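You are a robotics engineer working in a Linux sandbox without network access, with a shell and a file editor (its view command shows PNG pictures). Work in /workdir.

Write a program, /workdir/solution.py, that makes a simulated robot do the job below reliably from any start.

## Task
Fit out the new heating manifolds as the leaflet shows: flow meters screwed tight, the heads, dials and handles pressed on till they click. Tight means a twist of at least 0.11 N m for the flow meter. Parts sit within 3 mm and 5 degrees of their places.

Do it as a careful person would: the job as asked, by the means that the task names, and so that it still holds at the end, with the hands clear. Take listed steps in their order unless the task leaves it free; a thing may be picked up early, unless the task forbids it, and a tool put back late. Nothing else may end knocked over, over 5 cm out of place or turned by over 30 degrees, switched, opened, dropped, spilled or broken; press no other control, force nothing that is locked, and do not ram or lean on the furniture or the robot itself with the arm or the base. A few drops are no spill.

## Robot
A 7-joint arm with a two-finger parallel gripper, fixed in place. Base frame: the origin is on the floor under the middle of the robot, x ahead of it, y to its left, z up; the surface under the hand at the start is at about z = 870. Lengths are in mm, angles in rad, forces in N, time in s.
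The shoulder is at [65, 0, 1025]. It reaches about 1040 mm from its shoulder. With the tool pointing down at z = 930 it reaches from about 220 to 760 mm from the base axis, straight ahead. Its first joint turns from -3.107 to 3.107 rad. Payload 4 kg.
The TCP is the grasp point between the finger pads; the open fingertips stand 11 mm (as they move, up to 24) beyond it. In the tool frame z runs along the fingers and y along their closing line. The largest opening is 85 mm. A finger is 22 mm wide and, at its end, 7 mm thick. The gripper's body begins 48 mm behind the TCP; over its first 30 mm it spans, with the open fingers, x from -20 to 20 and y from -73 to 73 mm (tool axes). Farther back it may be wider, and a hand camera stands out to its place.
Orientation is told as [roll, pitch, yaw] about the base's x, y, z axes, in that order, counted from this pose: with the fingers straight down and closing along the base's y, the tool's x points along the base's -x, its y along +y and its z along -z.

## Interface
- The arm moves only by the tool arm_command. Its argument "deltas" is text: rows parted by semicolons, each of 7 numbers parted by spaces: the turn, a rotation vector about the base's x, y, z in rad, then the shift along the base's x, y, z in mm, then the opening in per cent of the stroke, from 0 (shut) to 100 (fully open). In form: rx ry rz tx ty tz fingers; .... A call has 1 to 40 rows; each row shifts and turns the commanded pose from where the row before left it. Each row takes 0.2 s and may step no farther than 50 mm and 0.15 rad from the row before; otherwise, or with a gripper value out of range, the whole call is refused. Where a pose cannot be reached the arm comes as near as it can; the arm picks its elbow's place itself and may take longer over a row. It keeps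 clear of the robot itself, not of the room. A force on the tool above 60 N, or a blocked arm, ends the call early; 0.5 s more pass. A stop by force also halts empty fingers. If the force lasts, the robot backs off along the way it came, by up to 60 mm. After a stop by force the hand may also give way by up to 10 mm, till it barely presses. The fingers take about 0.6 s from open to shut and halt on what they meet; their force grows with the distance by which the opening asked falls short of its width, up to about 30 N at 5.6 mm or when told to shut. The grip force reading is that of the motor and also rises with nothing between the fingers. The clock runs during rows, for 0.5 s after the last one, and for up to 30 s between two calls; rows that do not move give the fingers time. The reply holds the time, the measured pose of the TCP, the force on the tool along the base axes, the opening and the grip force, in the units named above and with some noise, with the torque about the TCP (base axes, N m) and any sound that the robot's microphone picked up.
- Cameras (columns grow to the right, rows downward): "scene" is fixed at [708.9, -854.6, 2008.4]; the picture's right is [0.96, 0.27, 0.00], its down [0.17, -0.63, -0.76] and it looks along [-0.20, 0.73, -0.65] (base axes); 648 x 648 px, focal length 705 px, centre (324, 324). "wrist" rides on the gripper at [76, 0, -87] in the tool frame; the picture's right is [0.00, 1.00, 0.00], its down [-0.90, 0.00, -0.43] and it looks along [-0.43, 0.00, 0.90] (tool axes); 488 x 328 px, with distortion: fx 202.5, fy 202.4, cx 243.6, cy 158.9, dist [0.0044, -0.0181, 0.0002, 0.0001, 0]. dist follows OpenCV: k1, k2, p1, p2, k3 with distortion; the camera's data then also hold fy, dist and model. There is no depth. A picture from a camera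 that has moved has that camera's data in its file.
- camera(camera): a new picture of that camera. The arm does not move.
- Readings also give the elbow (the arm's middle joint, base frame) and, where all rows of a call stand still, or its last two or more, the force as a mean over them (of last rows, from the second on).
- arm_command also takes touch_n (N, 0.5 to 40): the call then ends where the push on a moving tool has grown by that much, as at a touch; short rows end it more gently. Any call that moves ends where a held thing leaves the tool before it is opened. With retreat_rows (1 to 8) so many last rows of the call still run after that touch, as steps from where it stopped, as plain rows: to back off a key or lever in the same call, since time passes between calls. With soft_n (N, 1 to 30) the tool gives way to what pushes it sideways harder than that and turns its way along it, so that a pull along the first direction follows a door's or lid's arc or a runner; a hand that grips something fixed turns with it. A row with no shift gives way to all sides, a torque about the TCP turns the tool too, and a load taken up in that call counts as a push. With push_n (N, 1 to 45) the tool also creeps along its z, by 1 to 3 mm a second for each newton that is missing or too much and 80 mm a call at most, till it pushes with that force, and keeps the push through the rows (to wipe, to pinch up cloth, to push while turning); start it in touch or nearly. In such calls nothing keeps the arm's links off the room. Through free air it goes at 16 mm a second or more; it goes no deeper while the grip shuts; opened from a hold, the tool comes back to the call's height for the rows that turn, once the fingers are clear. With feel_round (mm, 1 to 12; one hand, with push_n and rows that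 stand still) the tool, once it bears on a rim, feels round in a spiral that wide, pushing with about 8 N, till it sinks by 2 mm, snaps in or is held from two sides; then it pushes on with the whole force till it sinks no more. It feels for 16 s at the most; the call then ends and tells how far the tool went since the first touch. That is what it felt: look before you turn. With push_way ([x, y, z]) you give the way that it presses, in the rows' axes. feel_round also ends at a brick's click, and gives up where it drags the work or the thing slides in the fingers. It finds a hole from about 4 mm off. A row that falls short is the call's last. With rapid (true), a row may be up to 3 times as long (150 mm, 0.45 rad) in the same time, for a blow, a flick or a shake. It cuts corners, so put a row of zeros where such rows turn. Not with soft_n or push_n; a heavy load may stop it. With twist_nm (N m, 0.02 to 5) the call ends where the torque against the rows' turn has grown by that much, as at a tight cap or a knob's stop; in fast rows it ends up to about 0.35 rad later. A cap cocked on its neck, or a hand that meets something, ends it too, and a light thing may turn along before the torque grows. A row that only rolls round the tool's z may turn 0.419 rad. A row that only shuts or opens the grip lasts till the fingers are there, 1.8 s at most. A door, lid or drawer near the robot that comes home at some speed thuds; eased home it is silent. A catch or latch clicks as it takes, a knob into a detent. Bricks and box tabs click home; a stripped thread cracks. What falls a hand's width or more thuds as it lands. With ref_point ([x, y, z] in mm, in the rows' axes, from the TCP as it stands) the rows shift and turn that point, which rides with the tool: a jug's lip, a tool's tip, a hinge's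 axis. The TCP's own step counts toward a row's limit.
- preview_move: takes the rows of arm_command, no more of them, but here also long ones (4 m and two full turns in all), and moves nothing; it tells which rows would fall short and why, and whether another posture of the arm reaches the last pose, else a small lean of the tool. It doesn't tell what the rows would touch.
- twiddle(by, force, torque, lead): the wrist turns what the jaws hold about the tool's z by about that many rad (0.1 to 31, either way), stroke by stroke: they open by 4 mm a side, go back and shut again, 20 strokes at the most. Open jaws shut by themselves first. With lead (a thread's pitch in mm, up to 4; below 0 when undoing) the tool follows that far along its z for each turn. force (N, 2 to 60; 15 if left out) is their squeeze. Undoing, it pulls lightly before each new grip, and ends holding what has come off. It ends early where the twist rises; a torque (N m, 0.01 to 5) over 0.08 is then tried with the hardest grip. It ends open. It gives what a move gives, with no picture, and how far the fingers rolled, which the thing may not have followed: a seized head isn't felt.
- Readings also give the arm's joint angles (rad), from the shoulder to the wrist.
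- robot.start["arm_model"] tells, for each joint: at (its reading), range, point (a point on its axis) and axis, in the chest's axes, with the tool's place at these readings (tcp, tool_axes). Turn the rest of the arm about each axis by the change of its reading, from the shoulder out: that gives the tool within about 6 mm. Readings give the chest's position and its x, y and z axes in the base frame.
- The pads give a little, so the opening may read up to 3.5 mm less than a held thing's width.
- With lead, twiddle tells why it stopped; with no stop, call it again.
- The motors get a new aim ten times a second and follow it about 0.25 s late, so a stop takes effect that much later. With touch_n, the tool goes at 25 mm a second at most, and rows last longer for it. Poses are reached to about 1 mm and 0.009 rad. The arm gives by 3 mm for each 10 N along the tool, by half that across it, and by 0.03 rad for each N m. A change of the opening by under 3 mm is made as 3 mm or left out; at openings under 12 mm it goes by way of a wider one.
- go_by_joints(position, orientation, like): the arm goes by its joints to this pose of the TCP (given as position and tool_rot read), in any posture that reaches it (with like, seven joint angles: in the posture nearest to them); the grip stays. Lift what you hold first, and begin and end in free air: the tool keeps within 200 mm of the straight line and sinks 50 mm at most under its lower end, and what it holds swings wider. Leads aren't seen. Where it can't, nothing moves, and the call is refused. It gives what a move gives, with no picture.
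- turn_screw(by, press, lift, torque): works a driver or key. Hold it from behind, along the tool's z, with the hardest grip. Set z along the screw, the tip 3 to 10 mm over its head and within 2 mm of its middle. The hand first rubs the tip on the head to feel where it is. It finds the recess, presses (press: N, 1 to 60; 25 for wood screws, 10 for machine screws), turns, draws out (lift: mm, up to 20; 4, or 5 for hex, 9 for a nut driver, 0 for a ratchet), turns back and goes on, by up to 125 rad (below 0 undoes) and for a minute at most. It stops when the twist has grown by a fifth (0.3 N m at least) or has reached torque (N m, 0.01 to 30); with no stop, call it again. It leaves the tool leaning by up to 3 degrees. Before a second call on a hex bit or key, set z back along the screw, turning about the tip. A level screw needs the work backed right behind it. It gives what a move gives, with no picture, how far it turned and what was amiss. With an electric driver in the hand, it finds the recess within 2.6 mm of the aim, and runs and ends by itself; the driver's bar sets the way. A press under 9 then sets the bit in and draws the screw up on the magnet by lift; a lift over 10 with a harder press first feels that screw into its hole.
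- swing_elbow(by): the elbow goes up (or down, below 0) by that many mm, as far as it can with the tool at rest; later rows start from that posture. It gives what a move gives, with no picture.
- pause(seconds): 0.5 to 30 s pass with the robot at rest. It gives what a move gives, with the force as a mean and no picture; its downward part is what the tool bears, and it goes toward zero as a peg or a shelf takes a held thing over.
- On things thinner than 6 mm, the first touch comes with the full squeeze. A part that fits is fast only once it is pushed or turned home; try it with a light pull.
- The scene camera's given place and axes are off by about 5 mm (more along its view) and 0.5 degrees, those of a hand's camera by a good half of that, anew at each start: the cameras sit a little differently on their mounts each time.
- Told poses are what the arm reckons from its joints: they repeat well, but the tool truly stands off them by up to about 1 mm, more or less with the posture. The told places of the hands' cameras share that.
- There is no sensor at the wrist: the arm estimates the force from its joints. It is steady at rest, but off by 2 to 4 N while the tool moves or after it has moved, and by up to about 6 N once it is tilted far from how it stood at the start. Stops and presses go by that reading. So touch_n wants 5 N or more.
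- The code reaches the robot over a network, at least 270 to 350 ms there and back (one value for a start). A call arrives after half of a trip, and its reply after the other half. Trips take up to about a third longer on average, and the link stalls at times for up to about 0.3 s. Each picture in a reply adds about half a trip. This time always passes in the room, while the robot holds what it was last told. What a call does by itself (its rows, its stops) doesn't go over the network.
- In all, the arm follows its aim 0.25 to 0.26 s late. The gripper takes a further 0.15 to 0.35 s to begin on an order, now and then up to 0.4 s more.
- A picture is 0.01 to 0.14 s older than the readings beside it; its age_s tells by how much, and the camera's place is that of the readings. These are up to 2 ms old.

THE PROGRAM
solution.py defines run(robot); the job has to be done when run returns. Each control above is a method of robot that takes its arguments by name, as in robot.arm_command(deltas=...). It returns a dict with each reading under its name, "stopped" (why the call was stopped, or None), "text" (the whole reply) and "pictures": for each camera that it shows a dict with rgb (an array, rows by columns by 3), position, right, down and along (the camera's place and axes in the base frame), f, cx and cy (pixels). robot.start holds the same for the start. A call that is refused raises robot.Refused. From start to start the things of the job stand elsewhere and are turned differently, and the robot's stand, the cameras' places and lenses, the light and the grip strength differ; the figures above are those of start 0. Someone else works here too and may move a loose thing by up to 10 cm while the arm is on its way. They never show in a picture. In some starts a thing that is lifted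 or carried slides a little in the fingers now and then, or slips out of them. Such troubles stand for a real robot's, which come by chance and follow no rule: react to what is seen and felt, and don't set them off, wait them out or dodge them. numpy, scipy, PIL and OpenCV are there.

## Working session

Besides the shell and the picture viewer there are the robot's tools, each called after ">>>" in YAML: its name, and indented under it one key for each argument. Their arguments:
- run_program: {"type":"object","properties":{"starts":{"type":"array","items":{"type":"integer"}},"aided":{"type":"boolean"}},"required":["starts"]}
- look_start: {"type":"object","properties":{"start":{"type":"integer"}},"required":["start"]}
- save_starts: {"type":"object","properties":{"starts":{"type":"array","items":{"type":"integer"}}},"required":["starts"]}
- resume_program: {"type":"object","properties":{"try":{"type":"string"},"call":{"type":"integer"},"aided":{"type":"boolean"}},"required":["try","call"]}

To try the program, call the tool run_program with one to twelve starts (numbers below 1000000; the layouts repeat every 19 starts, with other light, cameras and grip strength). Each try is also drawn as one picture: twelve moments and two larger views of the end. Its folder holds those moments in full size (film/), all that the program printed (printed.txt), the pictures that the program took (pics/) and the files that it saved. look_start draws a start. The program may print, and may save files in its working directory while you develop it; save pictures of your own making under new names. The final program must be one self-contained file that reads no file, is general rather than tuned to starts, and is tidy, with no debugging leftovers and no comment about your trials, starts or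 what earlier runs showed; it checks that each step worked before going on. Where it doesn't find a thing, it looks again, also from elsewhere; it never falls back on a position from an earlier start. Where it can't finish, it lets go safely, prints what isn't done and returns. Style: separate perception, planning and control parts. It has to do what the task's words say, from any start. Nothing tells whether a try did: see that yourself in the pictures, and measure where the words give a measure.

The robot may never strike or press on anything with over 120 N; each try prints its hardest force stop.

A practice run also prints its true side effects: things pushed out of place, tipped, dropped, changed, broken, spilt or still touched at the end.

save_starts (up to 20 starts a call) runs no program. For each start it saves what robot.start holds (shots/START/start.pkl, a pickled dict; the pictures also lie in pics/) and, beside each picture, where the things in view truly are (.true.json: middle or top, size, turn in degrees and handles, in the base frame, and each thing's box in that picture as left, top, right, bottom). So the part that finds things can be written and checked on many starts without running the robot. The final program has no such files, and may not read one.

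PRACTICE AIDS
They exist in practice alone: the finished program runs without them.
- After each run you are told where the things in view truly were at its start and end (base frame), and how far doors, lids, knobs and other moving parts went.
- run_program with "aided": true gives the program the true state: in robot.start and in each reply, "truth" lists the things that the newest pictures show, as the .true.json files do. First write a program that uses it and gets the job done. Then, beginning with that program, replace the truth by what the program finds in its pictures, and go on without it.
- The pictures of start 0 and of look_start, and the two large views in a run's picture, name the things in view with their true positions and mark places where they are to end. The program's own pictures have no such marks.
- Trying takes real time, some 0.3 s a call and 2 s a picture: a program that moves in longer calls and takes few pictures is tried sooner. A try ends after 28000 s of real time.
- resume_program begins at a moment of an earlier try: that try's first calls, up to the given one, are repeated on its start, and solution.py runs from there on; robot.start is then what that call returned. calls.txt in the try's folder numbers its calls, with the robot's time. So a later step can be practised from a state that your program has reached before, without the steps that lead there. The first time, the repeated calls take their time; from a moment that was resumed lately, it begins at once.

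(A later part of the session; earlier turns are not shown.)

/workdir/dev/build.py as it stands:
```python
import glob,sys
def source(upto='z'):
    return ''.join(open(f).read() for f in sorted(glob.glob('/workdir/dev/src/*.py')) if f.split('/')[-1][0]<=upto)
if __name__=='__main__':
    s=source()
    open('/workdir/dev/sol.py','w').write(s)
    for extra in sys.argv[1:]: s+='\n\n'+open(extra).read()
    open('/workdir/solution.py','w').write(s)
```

```bash
cd /workdir/dev; cat src/h_grasp.py
```

```text
# =============================================================================
# Planning: grips, and where to take a part with each
# =============================================================================

@dataclass(frozen=True, eq=False)
class Grip:
    """The tool's pose in a part's frame. A rough grip will only do to move the part elsewhere."""
    tool: np.ndarray
    width: float
    cost: float = 0.0
    fitting: bool = False
    rough: bool = False

    @property
    def slant(self):
        """The angle between the fingers and the way in which the part goes on."""
        return angle_between(self.tool[:3, 2], -Z)

    def cargo(self, kind):
        """Points on the hand and on what it holds, in the tool frame."""
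        return np.vstack([hand_points(self.width, True)[0], apply(inverse(self.tool), kind.hull)])


def pads_at(spot, approach, across, width, depth, aside=0.0):
    """The tool's pose with a spot between the pads, `depth` behind the fingertips."""
    axes = frame(approach, np.cross(across, approach))
    return pose(spot, axes) @ pose((-aside, 0, depth - fingertip(width)))


def waist_grips(kind, waist, across):
    first = waist is kind.waists[0]
    line = np.outer(np.arange(waist.low + 0.5, waist.high), Z)
    face = (line + np.outer((-0.4, 0, 0.4), np.cross(across, Z) * waist.flat)[:, None]).reshape(-1, 3)
    if first:
        yield Grip(pads_at(Z * kind.tips, -Z, across, waist.width, 0), waist.width, 0, True)
    middles = line.mean(0) + np.outer((0,) if len(line) < 25 else (-9, 0, 9), Z)
    depths = (2.5, 4, 5.5, 8) if waist.flat else (3, 6.5, 10.5, 16)
    for middle, slant, depth, aside in itertools.product(
            middles, np.radians(np.arange(0, 181, 15)), depths, (-7, -4, 0, 4, 7)):
        approach = rotation_by(np.abs(across) * slant) @ -Z
        tool = pads_at(middle, approach, across, waist.width, depth, aside)
        x, _, z = apply(inverse(tool), face).T
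        z = fingertip(waist.width) - z
        inset = np.minimum.reduce([PAD_WIDTH / 2 - np.abs(x), z, PAD_LENGTH - z])
        held = np.sum(ramp(inset, 0, 2) if waist.flat else ramp(inset, 1, 5)) / 3
        if held > 4:
            lever = norm(face[inset > 0].mean(0) - kind.pivot)
            fitting = first and slant <= kind.slant and kind is not METER
            yield Grip(tool, waist.width, waist.cost + 12 / held + lever / 40, fitting)


def end_grips(kind, across):
    swings = (0,) if kind.round else np.radians(np.arange(-60, 61, 15))
    for swing, depth, aside in itertools.product(swings, (0.5, 3, 5.5, 10), (-6, 0, 6)):
        tool = pads_at(Z * kind.length / 2, rotation_by(Z * swing) @ -Y, across, kind.length, depth, aside)
        yield Grip(tool, round(kind.length), 1.0 + 10 / (depth + 3) + abs(aside) / 8)


@lru_cache(maxsize=None)
def grips_for(kind):
    """Ways to hold a part, apart from turning it about its own axis."""
    def fits(grip):
        points, berths = hand_points(grip.width + 2)
        return np.all(clearance(kind.solids, apply(grip.tool, points), 8.0) > berths)

    grips = []
    for side in (1, -1):
        grips += end_grips(kind, side * Z)
        for waist in kind.waists:
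            grips += waist_grips(kind, waist, side * np.array(waist.across, float))
    return [grip for grip in grips if fits(grip)]


def squeeze(kind, tips):
    """How the pads would close on a part, for poses of the fingertips in the part's frame.

    Returns the tool's poses, centred on what lies between the pads, the widths, and the risks
    that the part wedges out at an edge of the pads or twists between them.
    """
    x, y, z = np.moveaxis(np.float32(apply(inverse(tips), kind.fine_skin)), -1, 0)
    inset = np.minimum(np.minimum(-z, PAD_LENGTH + z), PAD_WIDTH / 2 - np.abs(x))

    def extent(across, margin=0):
        return np.array([np.where(inset > margin, side * across, -50).max(-1) for side in (1, -1)])

    ends = extent(y)
    widths = np.clip(ends.sum(0), 4, STROKE - 6)
    wedge, shallow = (np.maximum(widths - extent(y, margin).sum(0), 0) / (2 * margin) for margin in (3, 7))
    twist = 4 * (1 - np.min([extent(y + lever / 4).sum(0) for lever in (x, -x, z, -z)], 0) / widths)
    risks = 12 * wedge ** 1.5 + 2 * np.minimum(shallow, 1) + 14 * np.maximum(twist + 0.15, 0) ** 2
    centring = np.outer((ends[0] - ends[1]) / 2, Y) - np.outer(fingertip(widths), Z)
    return tips @ pose(centring), widths, np.minimum(risks, 60)


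@dataclass(eq=False)
class Landing:
    """Where a held part is to go. `manner` is 'fit', 'hole' or 'flat'."""
    pose: np.ndarray
    manner: str
    cost: float
    path: np.ndarray = None
    posture: np.ndarray = None


@dataclass(eq=False)
class Pick:
    """How a part is taken. The path runs from free air, by way of a pose close by, to the grip."""
    grip: Grip
    opening: float
    path: np.ndarray
    way_out: np.ndarray
    posture: np.ndarray
    landing: Landing
    cost: float


@dataclass(eq=False)
class Shove:
    """How a part is pushed along with the shut fingertips. The path ends behind it."""
    path: np.ndarray
    posture: np.ndarray
    shift: np.ndarray
    cost: float


def gap_cost(gap):
    """The risk of passing this close to something."""
    return np.where(gap > 0.3, 6 * np.exp(-gap / 2.2), np.inf)


class Planner:
    """Chooses how to take a part, and where to put it so that it comes nearer to being fitted."""

    TRANSFER = 3.0      # the cost of one more pick
    LYING = 9.5         # the cost of the picks that follow once a part is left on its side
    TOPPLED = 11.5      # the same for a part that is let go anyhow
    HOPELESS = 36.0
    STANDOFF = 45.0
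    LIMB = 62.0         # how near to anything the middle line of the arm may come
    RUN_UP = 4.0        # how far behind a part the fingertips come down to push it
    RELEASE = 9         # how much wider than a part the fingers open to let it go

    def __init__(self, kinematics, site, router):
        self.kinematics, self.site, self.router = kinematics, site, router

    @staticmethod
    def gaps(solids, tools, opening, coarse=False):
        points, berths = hand_points(opening, coarse)
        return (clearance(solids, apply(tools, points), 16.0) - berths).min(-1)

    def hazards(self, part):
        """What the hand must keep clear of. Floors are left a little low: fingertips may skim them."""
        return [solid.moved(pose(-3.5 * Z)) if solid.half[0] > 60 and solid.half[2] < 40 else solid
                for solid in self.site.obstacles([part])]

    def wrist_clear(self, tools):
        wrists = apply(tools, -Z * self.kinematics.hand)
        return clearance(self.site.furniture(), wrists, 80.0) > self.LIMB

    def tip_heights(self, tools, widths):
        """How far the lowest corner of the fingertips stands over the floor under it."""
        corners = np.array([(x, y, 0) for x in (-11, 11) for y in (-1, 1)], float)
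        widths = np.broadcast_to(widths, len(tools))[:, None, None]
        corners = corners * (X + Y * (widths / 2 + 5)) + Z * fingertip(widths)
        corners = corners @ np.swapaxes(tools[:, :3, :3], 1, 2) + tools[:, None, :3, 3]
        return (corners[..., 2] - self.site.floor(corners)).min(-1)

    def exposure(self, points):
        """The risk of handling a part this near to the bench's edge."""
        return np.maximum(180 - apply(inverse(self.site.bench), points)[..., 0], 0) / 50

    def free_spots(self, part):
        """A few bare places, far from the bench's edge and all else and easy to reach, with their costs."""
        spots = self.site.bare
        room = clearance(self.site.obstacles([part])[1:], spots + Z * 15, 110.0)
        radius = norm((spots - self.kinematics.shoulder)[:, :2])
        cost = (110 - room) / 40 + np.abs(radius - 520) / 150 + norm(spots - part.middle) / 600
        cost += self.exposure(spots)
        chosen = []
        for i in np.argsort(cost):
            if room[i] > 48 and all(norm(spots[i] - spots[j]) > 70 for j in chosen):
                chosen.append(i)
        return spots[chosen[:6]], cost[chosen[:6]]

    def rests(self, part, seat):
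        """Where the part could be left, as (poses, manners, costs). To lie as before gains it nothing."""
        kind, spins = part.kind, turn(Z, circle(24))
        options = [] if seat is None else [((seat.pose @ spins)[::1 if kind.round else 12], 'fit', 0.0)]
        others = self.site.part_solids([part])
        for stand, play in self.site.holes(kind):
            crowding = 60 - clearance(others, apply(stand, kind.pivot))
            if crowding < 29:
                cost = crowding / 15 + 0.5 * (play < 2) + 0.4 * self.exposure(stand[:3, 3])
                options.append((stand @ spins, 'hole', self.TRANSFER + cost))
        for spot, cost in zip(*self.free_spots(part)):
            shaky = 0 if not kind.shoulder else 45 / kind.shank
            options.append((self.site.rest(kind, spot, circle(24), 0), 'flat',
                            self.TRANSFER + 0.4 * cost + shaky))
            lying = self.site.rest(kind, spot, circle(12), np.radians(kind.lying))
            options.append((np.concatenate([lying, lying @ turn(Z, np.pi)]), 'flat',
                            self.LYING + 0.4 * cost))
        poses = np.concatenate([poses for poses, _, _ in options])
        manners = np.concatenate([[manner] * len(poses) for poses, manner, _ in options])
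        costs = np.concatenate([[cost] * len(poses) for poses, _, cost in options])
        onward = self.next_strain(kind, poses)
        for old in part.history + [part.pose]:
            onward += 3 * ((norm(apply(poses - old, kind.pivot)) < 40) & (poses[:, :3, 2] @ old[:3, 2] > 0.9))
        return poses, manners, costs + np.where(manners == 'fit', 0, onward)

    def dumps(self, part, grip):
        """Like `rests`, for a part held in any attitude: it is let go low over a bare spot."""
        spots, costs = self.free_spots(part)
        tools = pose(rotation=frame(-Z, heading(circle(12))))[:, None] @ turn(Y, np.linspace(-0.8, 0.8, 5))
        tools = tools.reshape(-1, 4, 4)
        tools[:, 2, 3] = 2 - apply(tools, grip.cargo(part.kind))[..., 2].min(1)
        poses = tools @ inverse(grip.tool)
        costs = self.TOPPLED + 0.4 * costs[:, None] + apply(poses, part.kind.pivot)[:, 2] / 25
        return shifted(poses, spots[:, None]).reshape(-1, 4, 4), np.full(costs.size, 'flat'), costs.ravel()

    def next_strain(self, kind, poses):
        """How awkward it will be to take the part on from each of these rests."""
        slants = np.where(poses[:, 2, 2] > 0.9, 0, np.pi / 4)
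        tools = [poses @ turn(Z, spin) @ turn(X, slants) @ pads_at(kind.pivot, -Z, side, 30, 8)
                 for spin in (0, np.pi) for side in (X, -X)]
        tools = np.array(tools)
        ease = self.kinematics.ease(tools)
        ease[tools[..., 2, 2] > -0.4] = np.inf
        ease += gap_cost(self.gaps(self.site.furniture()[1:], tools, 50, True))
        return np.minimum(ease.min(0), 20)

    def landing(self, part, grip, rests, limit=np.inf):
        """The best place to take a part to in this grip, or None."""
        poses, manners, costs = rests
        tools = poses @ grip.tool
        lean = angle_between(tools[:, :3, 2], -Z)
        costs = costs + 2.5 * np.maximum(lean - 0.7, 0) + 0.3 * lean + 0.4 * (tools[:, 2, 0] < -0.3)
        usable = (costs < limit) & (lean < 1.45) & (np.abs(tools[:, 2, 1]) < 0.2) & self.wrist_clear(tools)
        usable &= ((manners != 'fit') | grip.fitting) & (self.tip_heights(tools, grip.width) > 1.2)
        if not usable.any():
            return None
        poses, manners, tools, costs = poses[usable], manners[usable], tools[usable], costs[usable]
        costs = costs + self.kinematics.ease(tools)
        solids, best = self.hazards(part), None
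        order = np.argsort(costs)[:np.sum(costs < limit)]
        for batch in np.array_split(order, len(order) // 16 + 1):
            batch = batch[costs[batch] < limit]
            batch = batch[self.gaps(solids, tools[batch], grip.width + self.RELEASE, True) > 0]
            gaps = self.gaps(solids, tools[batch], grip.width + self.RELEASE)
            for cost, i in sorted(zip(costs[batch] + gap_cost(gaps), batch)):
                if cost < limit:
                    near = shifted(tools[i], Z * (self.STANDOFF - 10))
                    path = np.array([self.router.aloft(near, grip.cargo(part.kind)), near, tools[i]])
                    joints = self.run_in(path, solids, grip.width + self.RELEASE)
                    if joints is not None:
                        best, limit = Landing(poses[i], manners[i], cost, path, joints), cost
        return best

    def run_in(self, path, solids, opening):
        """The posture in which to begin a path, or None if the path can't be run."""
        steps = np.concatenate([np.linspace(path[0], path[1], 4), np.linspace(path[1], path[2], 3)[1:]])
        joints = self.kinematics.follow(steps)
        if joints is None or self.gaps(solids, steps[:-1], opening, True).min() < 0.3:
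            return None
        if clearance(solids + [MAST], self.kinematics.limbs(joints), 80.0).min() < self.LIMB:
            return None
        if clearance(self.kinematics.body, apply(steps, hand_points(85, True)[0])).min() < 15:
            return None
        return joints[0]

    def way_in(self, part, tool, opening, solids):
        """The direction from which the open hand comes best, and the gap on that way."""
        ways = np.array([-tool[:3, 2], Z])
        tools = shifted(tool, ways[:, None] * np.array([7, 15, 25, 36, self.STANDOFF])[:, None])
        gaps = self.gaps(solids, tools, opening).min(1)
        gaps[self.gaps(part.solids, tools, opening).min(1) < 1] = 0
        choice = np.argmax(np.minimum(gaps, 6) + (0.5, 0))
        return ways[choice], gaps[choice]

    def way_out(self, part, tool, width, solids):
        """The direction in which the held part comes free best, and how deep it rubs on that way."""
        if self.site.standing(part):
            return Z, 0.0
        ways = np.vstack([Z, unit(Z + heading(circle(8)) * 0.5), unit(Z + heading(circle(8)) * 1.3)])
        moves = ways[:, None] * np.array([4, 9, 15, 23, 33, self.STANDOFF])[:, None]
        rubs = np.maximum(self.rubs(part, moves, solids).max(1),
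                          1 - self.gaps(solids, shifted(tool, moves), width, True).min(1))
        choice = np.argmin(rubs + 2.5 * (1 - ways[:, 2]))
        return ways[choice], rubs[choice]

    @staticmethod
    def rubs(part, moves, solids):
        """How deep a part would rub on these solids after each of these moves."""
        skin = apply(part.pose, part.kind.skin)
        touching = np.minimum(clearance(solids, skin, 5.0), 1.5)
        return np.maximum(touching - clearance(solids, skin + moves[..., None, :], 5.0), 0).max(-1)

    @staticmethod
    def neat_grips(part):
        """Grips, poses of the tool, and for each pose the number of its grip."""
        grips = grips_for(part.kind)
        spins = part.pose @ turn(Z, circle(36 if part.kind.round else 2))
        tools = (spins[:, None] @ np.array([grip.tool for grip in grips])).reshape(-1, 4, 4)
        level = np.flatnonzero(np.abs(tools[:, 2, 1]) < 0.5)
        return grips, tools[level], level % len(grips)

    def rough_grips(self, part):
        """Like `neat_grips`, for grips of any shape that are fitted to the room round a part."""
        solids = [solid for solid in self.hazards(part) if solid.distance(part.middle) < 250]
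        above = pose(apply(part.pose, Z * part.kind.length / 2), frame(-Z, self.site.manifold[:3, 0]))
        spread = np.array([0.25, 0.25, 0.3, 6, 6])

        def grips_at(states):
            lean, spin, reach = states[:, :3] * (1, 1, 0), states[:, 2], states[:, 3:] @ np.array([X, Z])
            return squeeze(part.kind, inverse(part.pose) @ above @ pose(rotation=rotation_by(lean))
                           @ turn(Z, spin) @ pose(reach))

        def cost(states, coarse=True):
            held, widths, risks = grips_at(states)
            tools = part.pose @ held
            gaps = np.min([self.gaps(solids, tools, widths, coarse) + 0.3,
                           self.gaps(solids, tools, widths + 6, coarse),
                           self.gaps(solids, tools @ pose(-14 * Z), widths + 6, True),
                           2 * self.gaps(part.solids, tools, widths + 6, coarse) - 1], 0)
            return (risks + 6 * np.exp(-np.maximum(gaps, 0) / 2.2) + 4 * np.maximum(0.7 - gaps, 0)
                    + 5 * np.maximum(2 - self.tip_heights(tools, widths), 0)
                    + np.minimum(self.strain(part, tools), 30))

        draws = np.random.default_rng(part.setbacks).normal(size=(10, 70, 5)) * 1.4 * spread
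        draws[..., 2] = circle(700).reshape(10, 70)
        states = np.array([group[np.argmin(cost(group))] for group in draws])
        states = least(cost, least(cost, states, spread, 3)[:5], 0.5 * spread, 3)
        held, widths, risks = grips_at(least(partial(cost, coarse=False), states[:4], 0.3 * spread, 6))
        grips = [Grip(*grip, rough=True) for grip in zip(held, widths, risks)]
        return grips, part.pose @ held, np.arange(len(grips))

    def strain(self, part, tools):
        """What speaks against taking a part with the tool in each of these poses, whatever the grip."""
        lean = angle_between(tools[:, :3, 2], -Z)
        costs = self.kinematics.ease(tools) + 2.5 * np.maximum(lean - 0.7, 0) + 0.3 * lean
        costs += 2 * np.abs(tools[:, 2, 1]) + 0.4 * (tools[:, 2, 0] < -0.3)
        for tool in part.tried:
            costs += 2 * (norm(turn_between(tool, tools)) < 0.3) * (norm((tools - tool)[:, :3, 3]) < 15)
        return costs

    def pick(self, part, seat):
        """The best way to take a part on toward its seat (or, with none, out of the way), or None."""
        rests = self.rests(part, seat)
        best = self.best_pick(part, *self.neat_grips(part), lambda grip: rests, self.HOPELESS)
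        limit = best.cost if best else self.HOPELESS
        if limit > self.TOPPLED + 4:
            return self.best_pick(part, *self.rough_grips(part), partial(self.dumps, part), limit) or best
        return best

    def blind_pick(self, part):
        """A pick of whatever may lie about on the point where this part is taken to stand, or None."""
        grip = Grip(pads_at(3 * Z, -Z, X, 0, 0), 66, rough=True)
        tools = part.pose @ turn(Z, circle(12)) @ grip.tool
        return self.best_pick(part, [grip], tools, np.zeros(12, int), partial(self.dumps, part), self.HOPELESS)

    def best_pick(self, part, grips, tools, numbers, rests_for, limit):
        """The best pick among these that costs less than the limit, or None."""
        solids = self.hazards(part)
        usable = (angle_between(tools[:, :3, 2], -Z) < 1.2) & self.wrist_clear(tools)
        widths = np.array([grip.width for grip in grips])[numbers]
        usable[usable] = self.tip_heights(tools[usable], widths[usable]) > 1.2
        tools, numbers, widths = tools[usable], numbers[usable], widths[usable]
        costs = np.array([grip.cost for grip in grips])[numbers] + self.strain(part, tools)
        bounds = costs + np.array([self.least_onward(grip) for grip in grips])[numbers]

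        best, landings = None, {}
        order = np.argsort(bounds)[:np.sum(bounds < limit)]
        for batch in np.array_split(order, len(order) // 60 + 1):
            options = self.clear_grips(batch[bounds[batch] < limit], tools, widths, solids)
            for risk, i, opening in sorted(options, key=lambda option: option[0] + bounds[option[1]]):
                if bounds[i] + risk >= limit - 0.1:
                    break
                grip = grips[numbers[i]]
                if grip not in landings:
                    landings[grip] = self.landing(part, grip, rests_for(grip), limit - grip.cost)
                if landings[grip] is None or costs[i] + risk + landings[grip].cost >= limit - 0.1:
                    continue
                way_in, gap = self.way_in(part, tools[i], opening, solids)
                way_out, rub = self.way_out(part, tools[i], grip.width, solids)
                cost = costs[i] + risk + landings[grip].cost + 0.5 * gap_cost(gap) + 0.4 * rub + 0.15 * rub ** 2
                if cost < limit:
                    near = shifted(tools[i], way_in * self.STANDOFF)
                    path = np.array([self.router.aloft(near, hand_points(opening, True)[0]), near, tools[i]])
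                    joints = self.run_in(path, solids, opening)
                    if joints is not None:
                        best = Pick(grip, opening, path, way_out, joints, landings[grip], cost)
                        limit = cost
        return best

    def least_onward(self, grip):
        """A lower bound on the cost of what follows a pick in this grip."""
        if grip.fitting:
            return 0.3 * grip.slant
        standing = self.TRANSFER + 2.5 * max(grip.slant - 0.7, 0) + 0.3 * grip.slant
        return standing if grip.slant < 1.45 else self.LYING

    def clear_grips(self, batch, tools, widths, solids):
        """Those of a batch of tool poses that touch nothing, as (risk, index, opening)."""
        options = []
        batch = batch[self.gaps(solids, tools[batch], widths[batch], True) > 0]
        shut = self.gaps(solids, tools[batch], widths[batch])
        batch, shut = batch[shut > 0.3], shut[shut > 0.3]
        for play, risk in ((16, 0.0), (9, 0.5), (5, 1.8)):
            openings = np.minimum(np.ceil(widths[batch]) + play, STROKE)
            risks = risk + gap_cost(np.minimum(shut, self.gaps(solids, tools[batch], openings)))
            options += [option for option in zip(risks, batch, openings) if np.isfinite(option[0])]
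            batch, shut = batch[risks > risk + 0.6], shut[risks > risk + 0.6]
        return options

    def shove(self, part, limit):
        """The best way to push a part to where a pick costs less than the limit, or None."""
        site, solids, start = self.site, self.hazards(part), part.pose
        moves = heading(yaw_of(site.manifold) + circle(24))[:, None] * np.arange(20, 81, 10)[:, None]
        ends = part.middle + moves
        rubs = np.maximum.accumulate(self.rubs(part, moves, solids), 1)
        now, then = (apply(inverse(site.bench), points)[..., 0] for points in (part.middle, ends))
        safe = (then > min(now - 3, 100)) & (site.floor(ends) == site.floor(part.middle))
        safe &= rubs < (5 if np.isinf(limit) else 1.5)
        costs = rubs + norm(moves) / 25 - clearance(solids[1:], ends + Z * 15, 70.0) / 8
        shoves, tried = [], []
        for shift in moves[safe][np.argsort(costs[safe])]:
            if len(shoves) < 5 and len(tried) < 20 and all(norm(shift - other) > 19 for other in tried):
                tried.append(shift)
                shoves += filter(None, [self.fingertips_behind(part, shift, solids)])
        best = None
        for shove in shoves:
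            part.pose = shifted(start, shove.shift)
            pick = self.pick(part, None)
            part.pose = start
            cost = (pick.cost if pick else 40) + norm(shove.shift) / 25 + shove.cost / 3
            if cost < limit:
                best, limit = shove, cost
        return best

    def fingertips_behind(self, part, shift, solids):
        """How the shut fingertips can be set behind a part and moved by this shift, or None."""
        way, floor = unit(shift), self.site.floor(part.middle)
        leans = np.vstack([-Z] + [unit(heading(yaw_of(self.site.bench) + circle(4)) * slope - Z)
                                  for slope in (0.3, 0.7)])
        tools = (pose(part.middle, frame(leans, way))[:, None] @ turn(Z, circle(4))).reshape(-1, 4, 4)
        tools = tools @ pose(-Z * fingertip(0))
        points, berths = hand_points(0)
        tips = points[(berths == 0) & (points[:, 2] > 0)][::3]
        tools = shifted(tools, Z * (floor - apply(tools, tips)[..., 2].min(1))[:, None])
        heights = np.arange(2.5, apply(part.pose, part.kind.hull)[:, 2].max() - floor - 4, 4)
        tools = shifted(tools[np.isfinite(self.kinematics.ease(tools)), None], np.outer(heights, Z))
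        tools = shifted(tools.reshape(-1, 1, 4, 4), np.outer(np.arange(0, -66, -3), way))
        gaps = clearance(part.solids, apply(tools, tips), 5.0).min(-1)
        first = np.argmax(gaps > self.RUN_UP - 1, 1)
        tools, bites = tools[np.arange(len(first)), first], -gaps.min(1)
        tools, bites = tools[bites > 2], bites[bites > 2]
        sweeps = shifted(tools[:, None], np.linspace(0 * way, shift + self.RUN_UP * way, 5))
        costs = self.kinematics.ease(tools) + 3 * angle_between(tools[:, :3, 2], -Z) + 8 / bites
        costs += (apply(tools, tips)[..., 2].min(1) - floor) / 8
        costs += gap_cost(self.gaps(solids, sweeps, 0, True).min(1))
        for i in np.argsort(costs)[:min(np.isfinite(costs).sum(), 8)]:
            near = shifted(tools[i], -tools[i, :3, 2] * self.STANDOFF)
            path = np.array([self.router.aloft(near, hand_points(0, True)[0]), near, tools[i]])
            if self.gaps(solids, sweeps[i], 0).min() > 1.5:
                joints = self.run_in(path, solids + part.solids, 0)
                if joints is not None:
                    return Shove(path, joints, shift, costs[i])
        return None

    def adjusted(self, part, pick, change):
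        """A pick moved along with a change in the part's pose, or None if there is no room for that."""
        tool = change @ pick.path[2]
        lift = Z * max(1.2 - self.tip_heights(tool[None], pick.grip.width)[0], 0)
        if self.gaps(self.hazards(part), shifted(tool, lift), pick.opening) < -0.7:
            return None
        path = shifted(tool, (pick.path - pick.path[2])[:, :3, 3] + lift)
        return replace(pick, path=path)

    def has_caught(self, part, grip, tool, opening):
        """Whether fingers that have halted at this opening hold the part, and nothing else."""
        if abs(opening - grip.width) < 4:
            return True
        return (grip.rough and 3.5 < opening < grip.width
                and self.gaps(self.hazards(part), tool, max(opening - 4, 0)) > -0.5)

    def still_lands(self, part, grip, before, landing):
        """Whether a landing planned for one grip will do for another."""
        tool = landing.pose @ grip.tool
        return grip is before or (
            norm(turn_between(before.tool, grip.tool)) < 0.2
            and self.gaps(self.hazards(part), tool, grip.width + self.RELEASE) > 0
            and self.tip_heights(tool[None], grip.width)[0] > 0.5
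            and np.isfinite(self.kinematics.ease(tool)))

    def way_off(self, part, tool, opening):
        """The shift that draws the open fingers clear of a part."""
        way = self.way_in(part, tool, opening, self.hazards(part))[0]
        return way * self.STANDOFF
```

```bash
cd /workdir/dev; python build.py rec.py; cat rec.py | head -170; cat droptest.py
```

```text
import pickle, time, traceback, os
class Rec:
    """Logs every call to log.pkl (a stream of pickles)."""
    def __init__(s, robot):
        s.r = robot; s.start = robot.start; s.Refused = robot.Refused; s.f = open('log.pkl', 'wb'); s.n = 0; s.t = 0; s.truth = []
        s.put(('start', {}, robot.start))
    def put(s, item): pickle.dump(item, s.f); s.f.flush()
    def __getattr__(s, name):
        def f(**kw):
            s.n += 1
            try: r = getattr(s.r, name)(**kw)
            except s.Refused as e:
                s.put((name, kw, 'refused ' + str(e))); raise
            s.t = r.get('time', s.t)
            if name == 'camera': s.truth = r.get('truth') or []
            s.put((name, kw, {k: v for k, v in r.items() if k not in ('pictures', 'truth') or name == 'camera'})); return r
        return f
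def site_state(site):
    return dict(M=site.manifold, bench=site.bench, block=site.block, clutter=[(c.pose, c.half) for c in site.clutter], bare=site.bare, knobs=[(c.pose, c.half) for c in site.knobs],
                parts=[(p.kind.name, p.pose, p.merit, p.fitted) for p in site.parts], seats=[site.parts.index(s.part) if s.part in site.parts else None for s in site.seats])
def instrument(job, robot):
    out = open('trace.txt', 'w')
    def say(*a): print(robot.n, '%.0fs' % robot.t, *a, file=out, flush=True)
    def inM(p): return apply(inverse(job.site.manifold), p).round().astype(int).tolist()
    def nm(k): return k.name.replace('valve ', '').replace('flow ', '')
    def where(p): return '%s%s t%.0f m%.2f' % (nm(p.kind), str(inM(p.middle)).replace(' ', ''), np.degrees(p.tilt), p.merit)
    def terr(kind, T, R=np.eye(3)):
        z = kind.hull[:, 2]; c = apply(T, Z * (z.min() + z.max()) / 2); w = kind.name.split()[-1]
        ts = [t for t in robot.truth if 'centre' in t and (w in t['name'] or (w == 'dial' and 'thermo' in t['name']))]
        if not ts: return ''
        t = min(ts, key=lambda t: norm(c - t['centre']))
        return 'TRUE%s t%s' % (str(((t['centre'] - c) @ R).round(1).tolist()).replace(' ', ''), t.get('tilt'))
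    def wrap_(obj, name, before=None, after=None, loud=False):
        f = getattr(obj, name)
        def g(*a, **k):
            if before: before(*a, **k)
            t = time.process_time()
            try: r = f(*a, **k)
            except Trouble as e:
                if loud: say('  TROUBLE in', name, type(e).__name__, e, 'at', inM(job.arm.tool[:3, 3]) if job.site.manifold is not None else '', [f.name for f in traceback.extract_tb(e.__traceback__) if f.name != "g"][1:3])
                raise
            if after: after(r, time.process_time() - t, *a, **k)
            return r
        setattr(obj, name, g)
    def snap(tag, **k): robot.put(('site', dict(tag=tag, **k), dict(site_state(job.site), correction=job.arm.correction)))
    def picked(k, t, part, seat, *a):
        if any(f.name == 'shove' for f in traceback.extract_stack()): return
        snap('pick', part=job.site.parts.index(part), seat=seat and job.site.seats.index(seat))
        say('plan', where(part), terr(part.kind, part.pose), 'NONE' if k is None else ('ROUGH%.1f ' % k.grip.cost) * k.grip.rough + 'c%.1f w%.0f/%d sl%.0f lean%.0f -> %s%.0f %s' % (k.cost, k.grip.width, k.opening, np.degrees(k.grip.slant), np.degrees(angle_between(k.path[2][:3, 2], -Z)), k.landing.manner, np.degrees(angle_between(k.landing.pose[:3, 2], Z)), inM(k.landing.pose[:3, 3])[:2]), '%.1fs' % t)
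    wrap_(job.planner, 'pick', after=picked)
    wrap_(job.lookout, 'set_up', after=lambda r, t: (snap('setup'), say('setup %.0fs' % t, (inverse(job.site.manifold) @ job.site.bench)[:2, 3].round(1), 'clutter', [inM(c.pose[:3, 3])[:2] for c in job.site.clutter], len(job.site.bare), 'missing', [k.name for k in job.site.missing()], len(job.site.parts), '; '.join(where(p) for p in job.site.parts if p.merit < 0.55))), loud=True)
    wrap_(job.lookout, 'search', before=lambda *a: snap('search'), after=lambda r, t, k: say('SEARCH', k.name, '; '.join(where(p) for p in job.site.loose if p.kind is k)))
    wrap_(job.lookout, 'look_round', before=lambda *a: snap('round'), after=lambda r, t, p, k: say('  ROUND', k.name, 'LOST' if k in job.site.missing() else '', '; '.join(where(p) for p in job.site.loose if p.kind is k)))
    wrap_(job.lookout, 'inspect', before=lambda p: snap('inspect', part=job.site.parts.index(p)))
    wrap_(job.planner, 'has_caught', after=lambda r, t, p, g, tool, o: say('  caught' if r else '  NOCATCH', terr(p.kind, p.pose, tool[:3, :3]), 'off %.1f w%.1f' % (norm((p.pose @ g.tool - tool)[:3, 3]), o)))
    wrap_(job.hand, 'grasp', after=lambda r, t, *a: r or say('  NOGRASP'))
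    wrap_(job.planner, 'adjusted', after=lambda r, t, *a: r or say('  NOADJUST'))
    wrap_(job, 'trawl', before=lambda p, s: say('TRAWL', job.site.seats.index(s)), loud=True)
    wrap_(job.planner, 'blind_pick', after=lambda r, t, *a: r or say('  blind NONE'))
    wrap_(job.hand, 'lower', after=lambda r, t, *a: say('  lowered %.1f' % r, job.arm.sounds))
    wrap_(job.hand, 'feel_in', after=lambda r, t, *a: say('  FELT', job.arm.stopped[16:50], job.arm.sounds))
    for name in ('press_on', 'screw_in'):
        wrap_(job.hand, name, after=lambda r, t, tool, *a, name=name: say('  ' + name, r, '%.1f' % job.hand.short_of(tool), job.arm.sounds, job.arm.reading.get('fingers rolled', '')))
    wrap_(job.hand, 'press_home', before=lambda p: say('  THUMB'), after=lambda *a: say('  thumbed', job.arm.sounds), loud=True)
    wrap_(job.planner, 'shove', after=lambda r, t, p, l: say('  SHOVE', r and (r.shift @ job.site.manifold[:3, :3]).round(), '%.1fs' % t))
    wrap_(job.hand, 'put_aside', before=lambda: say('  PUT ASIDE'), loud=True)
    wrap_(job.hand, 'replan', after=lambda r, t, *a: say('  REPLAN', r.manner, inM(r.pose[:3, 3])))
    wrap_(job, 'advance', loud=True)
    wrap_(job.pilot.router, 'low_way', after=lambda r, t, *a: r is None and say('  NOLOW'))
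    wrap_(job.arm, 'reach', after=lambda r, t, *g: r or say('  SHORT', len(g), job.arm.stopped[:90], '%.1f %.2f' % (norm((job.arm.tool - g[-1])[:3, 3]), norm(turn_between(job.arm.tool, g[-1]))), job.arm.joints.round(2).tolist()))
    fih, sc = fit_in_hand, seated
    def fit_in_hand_(kind, T, view, *a):
        S = fih(kind, T, view, *a); R = view.tool[:3, :3]
        robot.put(('inhand', dict(kind=kind.name), dict(T=T, S=S, correction=job.arm.correction)))
        say('  inhand', 'same' if S is T else 'MOVED %s %s' % ((apply(S - T, kind.pivot) @ R).round(1), np.degrees(turn_between(T, S) @ R).round(0)), terr(kind, T, R)); return S
    def seat_check_(seat, views, site):
        snap('seat', seat=site.seats.index(seat), views=len(views)); r = sc(seat, views, site)
        say('  seat', site.seats.index(seat), r, terr(seat.kind, seat.pose)); return r
    globals().update(fit_in_hand=fit_in_hand_, seated=seat_check_)
    return say
_run, _Job = run, Job
def run(robot):
    robot = Rec(robot); job = _Job(robot); say = instrument(job, robot)
    globals()['Job'] = lambda robot: job
    try: _run(robot)
    except Exception:
        say('CRASH', traceback.format_exc()); raise
    say('END cpu %.0f' % time.process_time(), job.undone())
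_ferry = Pilot.ferry
_drops = {}
def _dropping_ferry(self, posture, path):
    """Practice only: lets parts go over the manifolds."""
    arm, site = self.arm, self.router.site
    Mi = inverse(site.manifold); end = apply(Mi, path[2][:3, 3])
    rng = _drops.setdefault('rng', np.random.default_rng(int(abs(site.manifold[0, 3]) * 1e4) % 100000))
    key = (int(np.sign(end[0])), int(round(end[1] / 25)), int(self.arm.opening // 10))
    onseat = abs(end[0]) < 62 and -260 < end[1] < 90 and end[2] > 75
    n = _drops[key] = _drops.get(key, 0) + 1
    if onseat and rng.uniform() < (0.75 if n == 1 else 0.3 if n == 2 else 0):
        way = self.router.low_way((arm.tool, path[1]), (arm.joints, posture), self.points)
        if way is not None:
            p = apply(Mi, way[:, :3, 3]); over = np.flatnonzero((np.abs(p[:, 0]) < 80) & (p[:, 1] > -300) & (p[:, 1] < 105) & (p[:, 2] > 100))
            arm.reach(way[0]); width = arm.opening
            if rng.uniform() < 0.4 or len(over) < 2:
                arm.reach(*way); arm.reach(shifted(path[1], Z * rng.uniform(0, 25)))
                arm.holding = False; arm.asked = width + 4; arm.hold(3)
            else:
                i = max(int(rng.choice(over)) - 2, 1); arm.reach(*way[:i])
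                arm.holding = False; arm.asked = width + 4; arm.glide(*way[i - 1:i + 4])
            raise Slip('PRACTICE DROP')
    _ferry(self, posture, path)
Pilot.ferry = _dropping_ferry
Job.TRIES = 9
```

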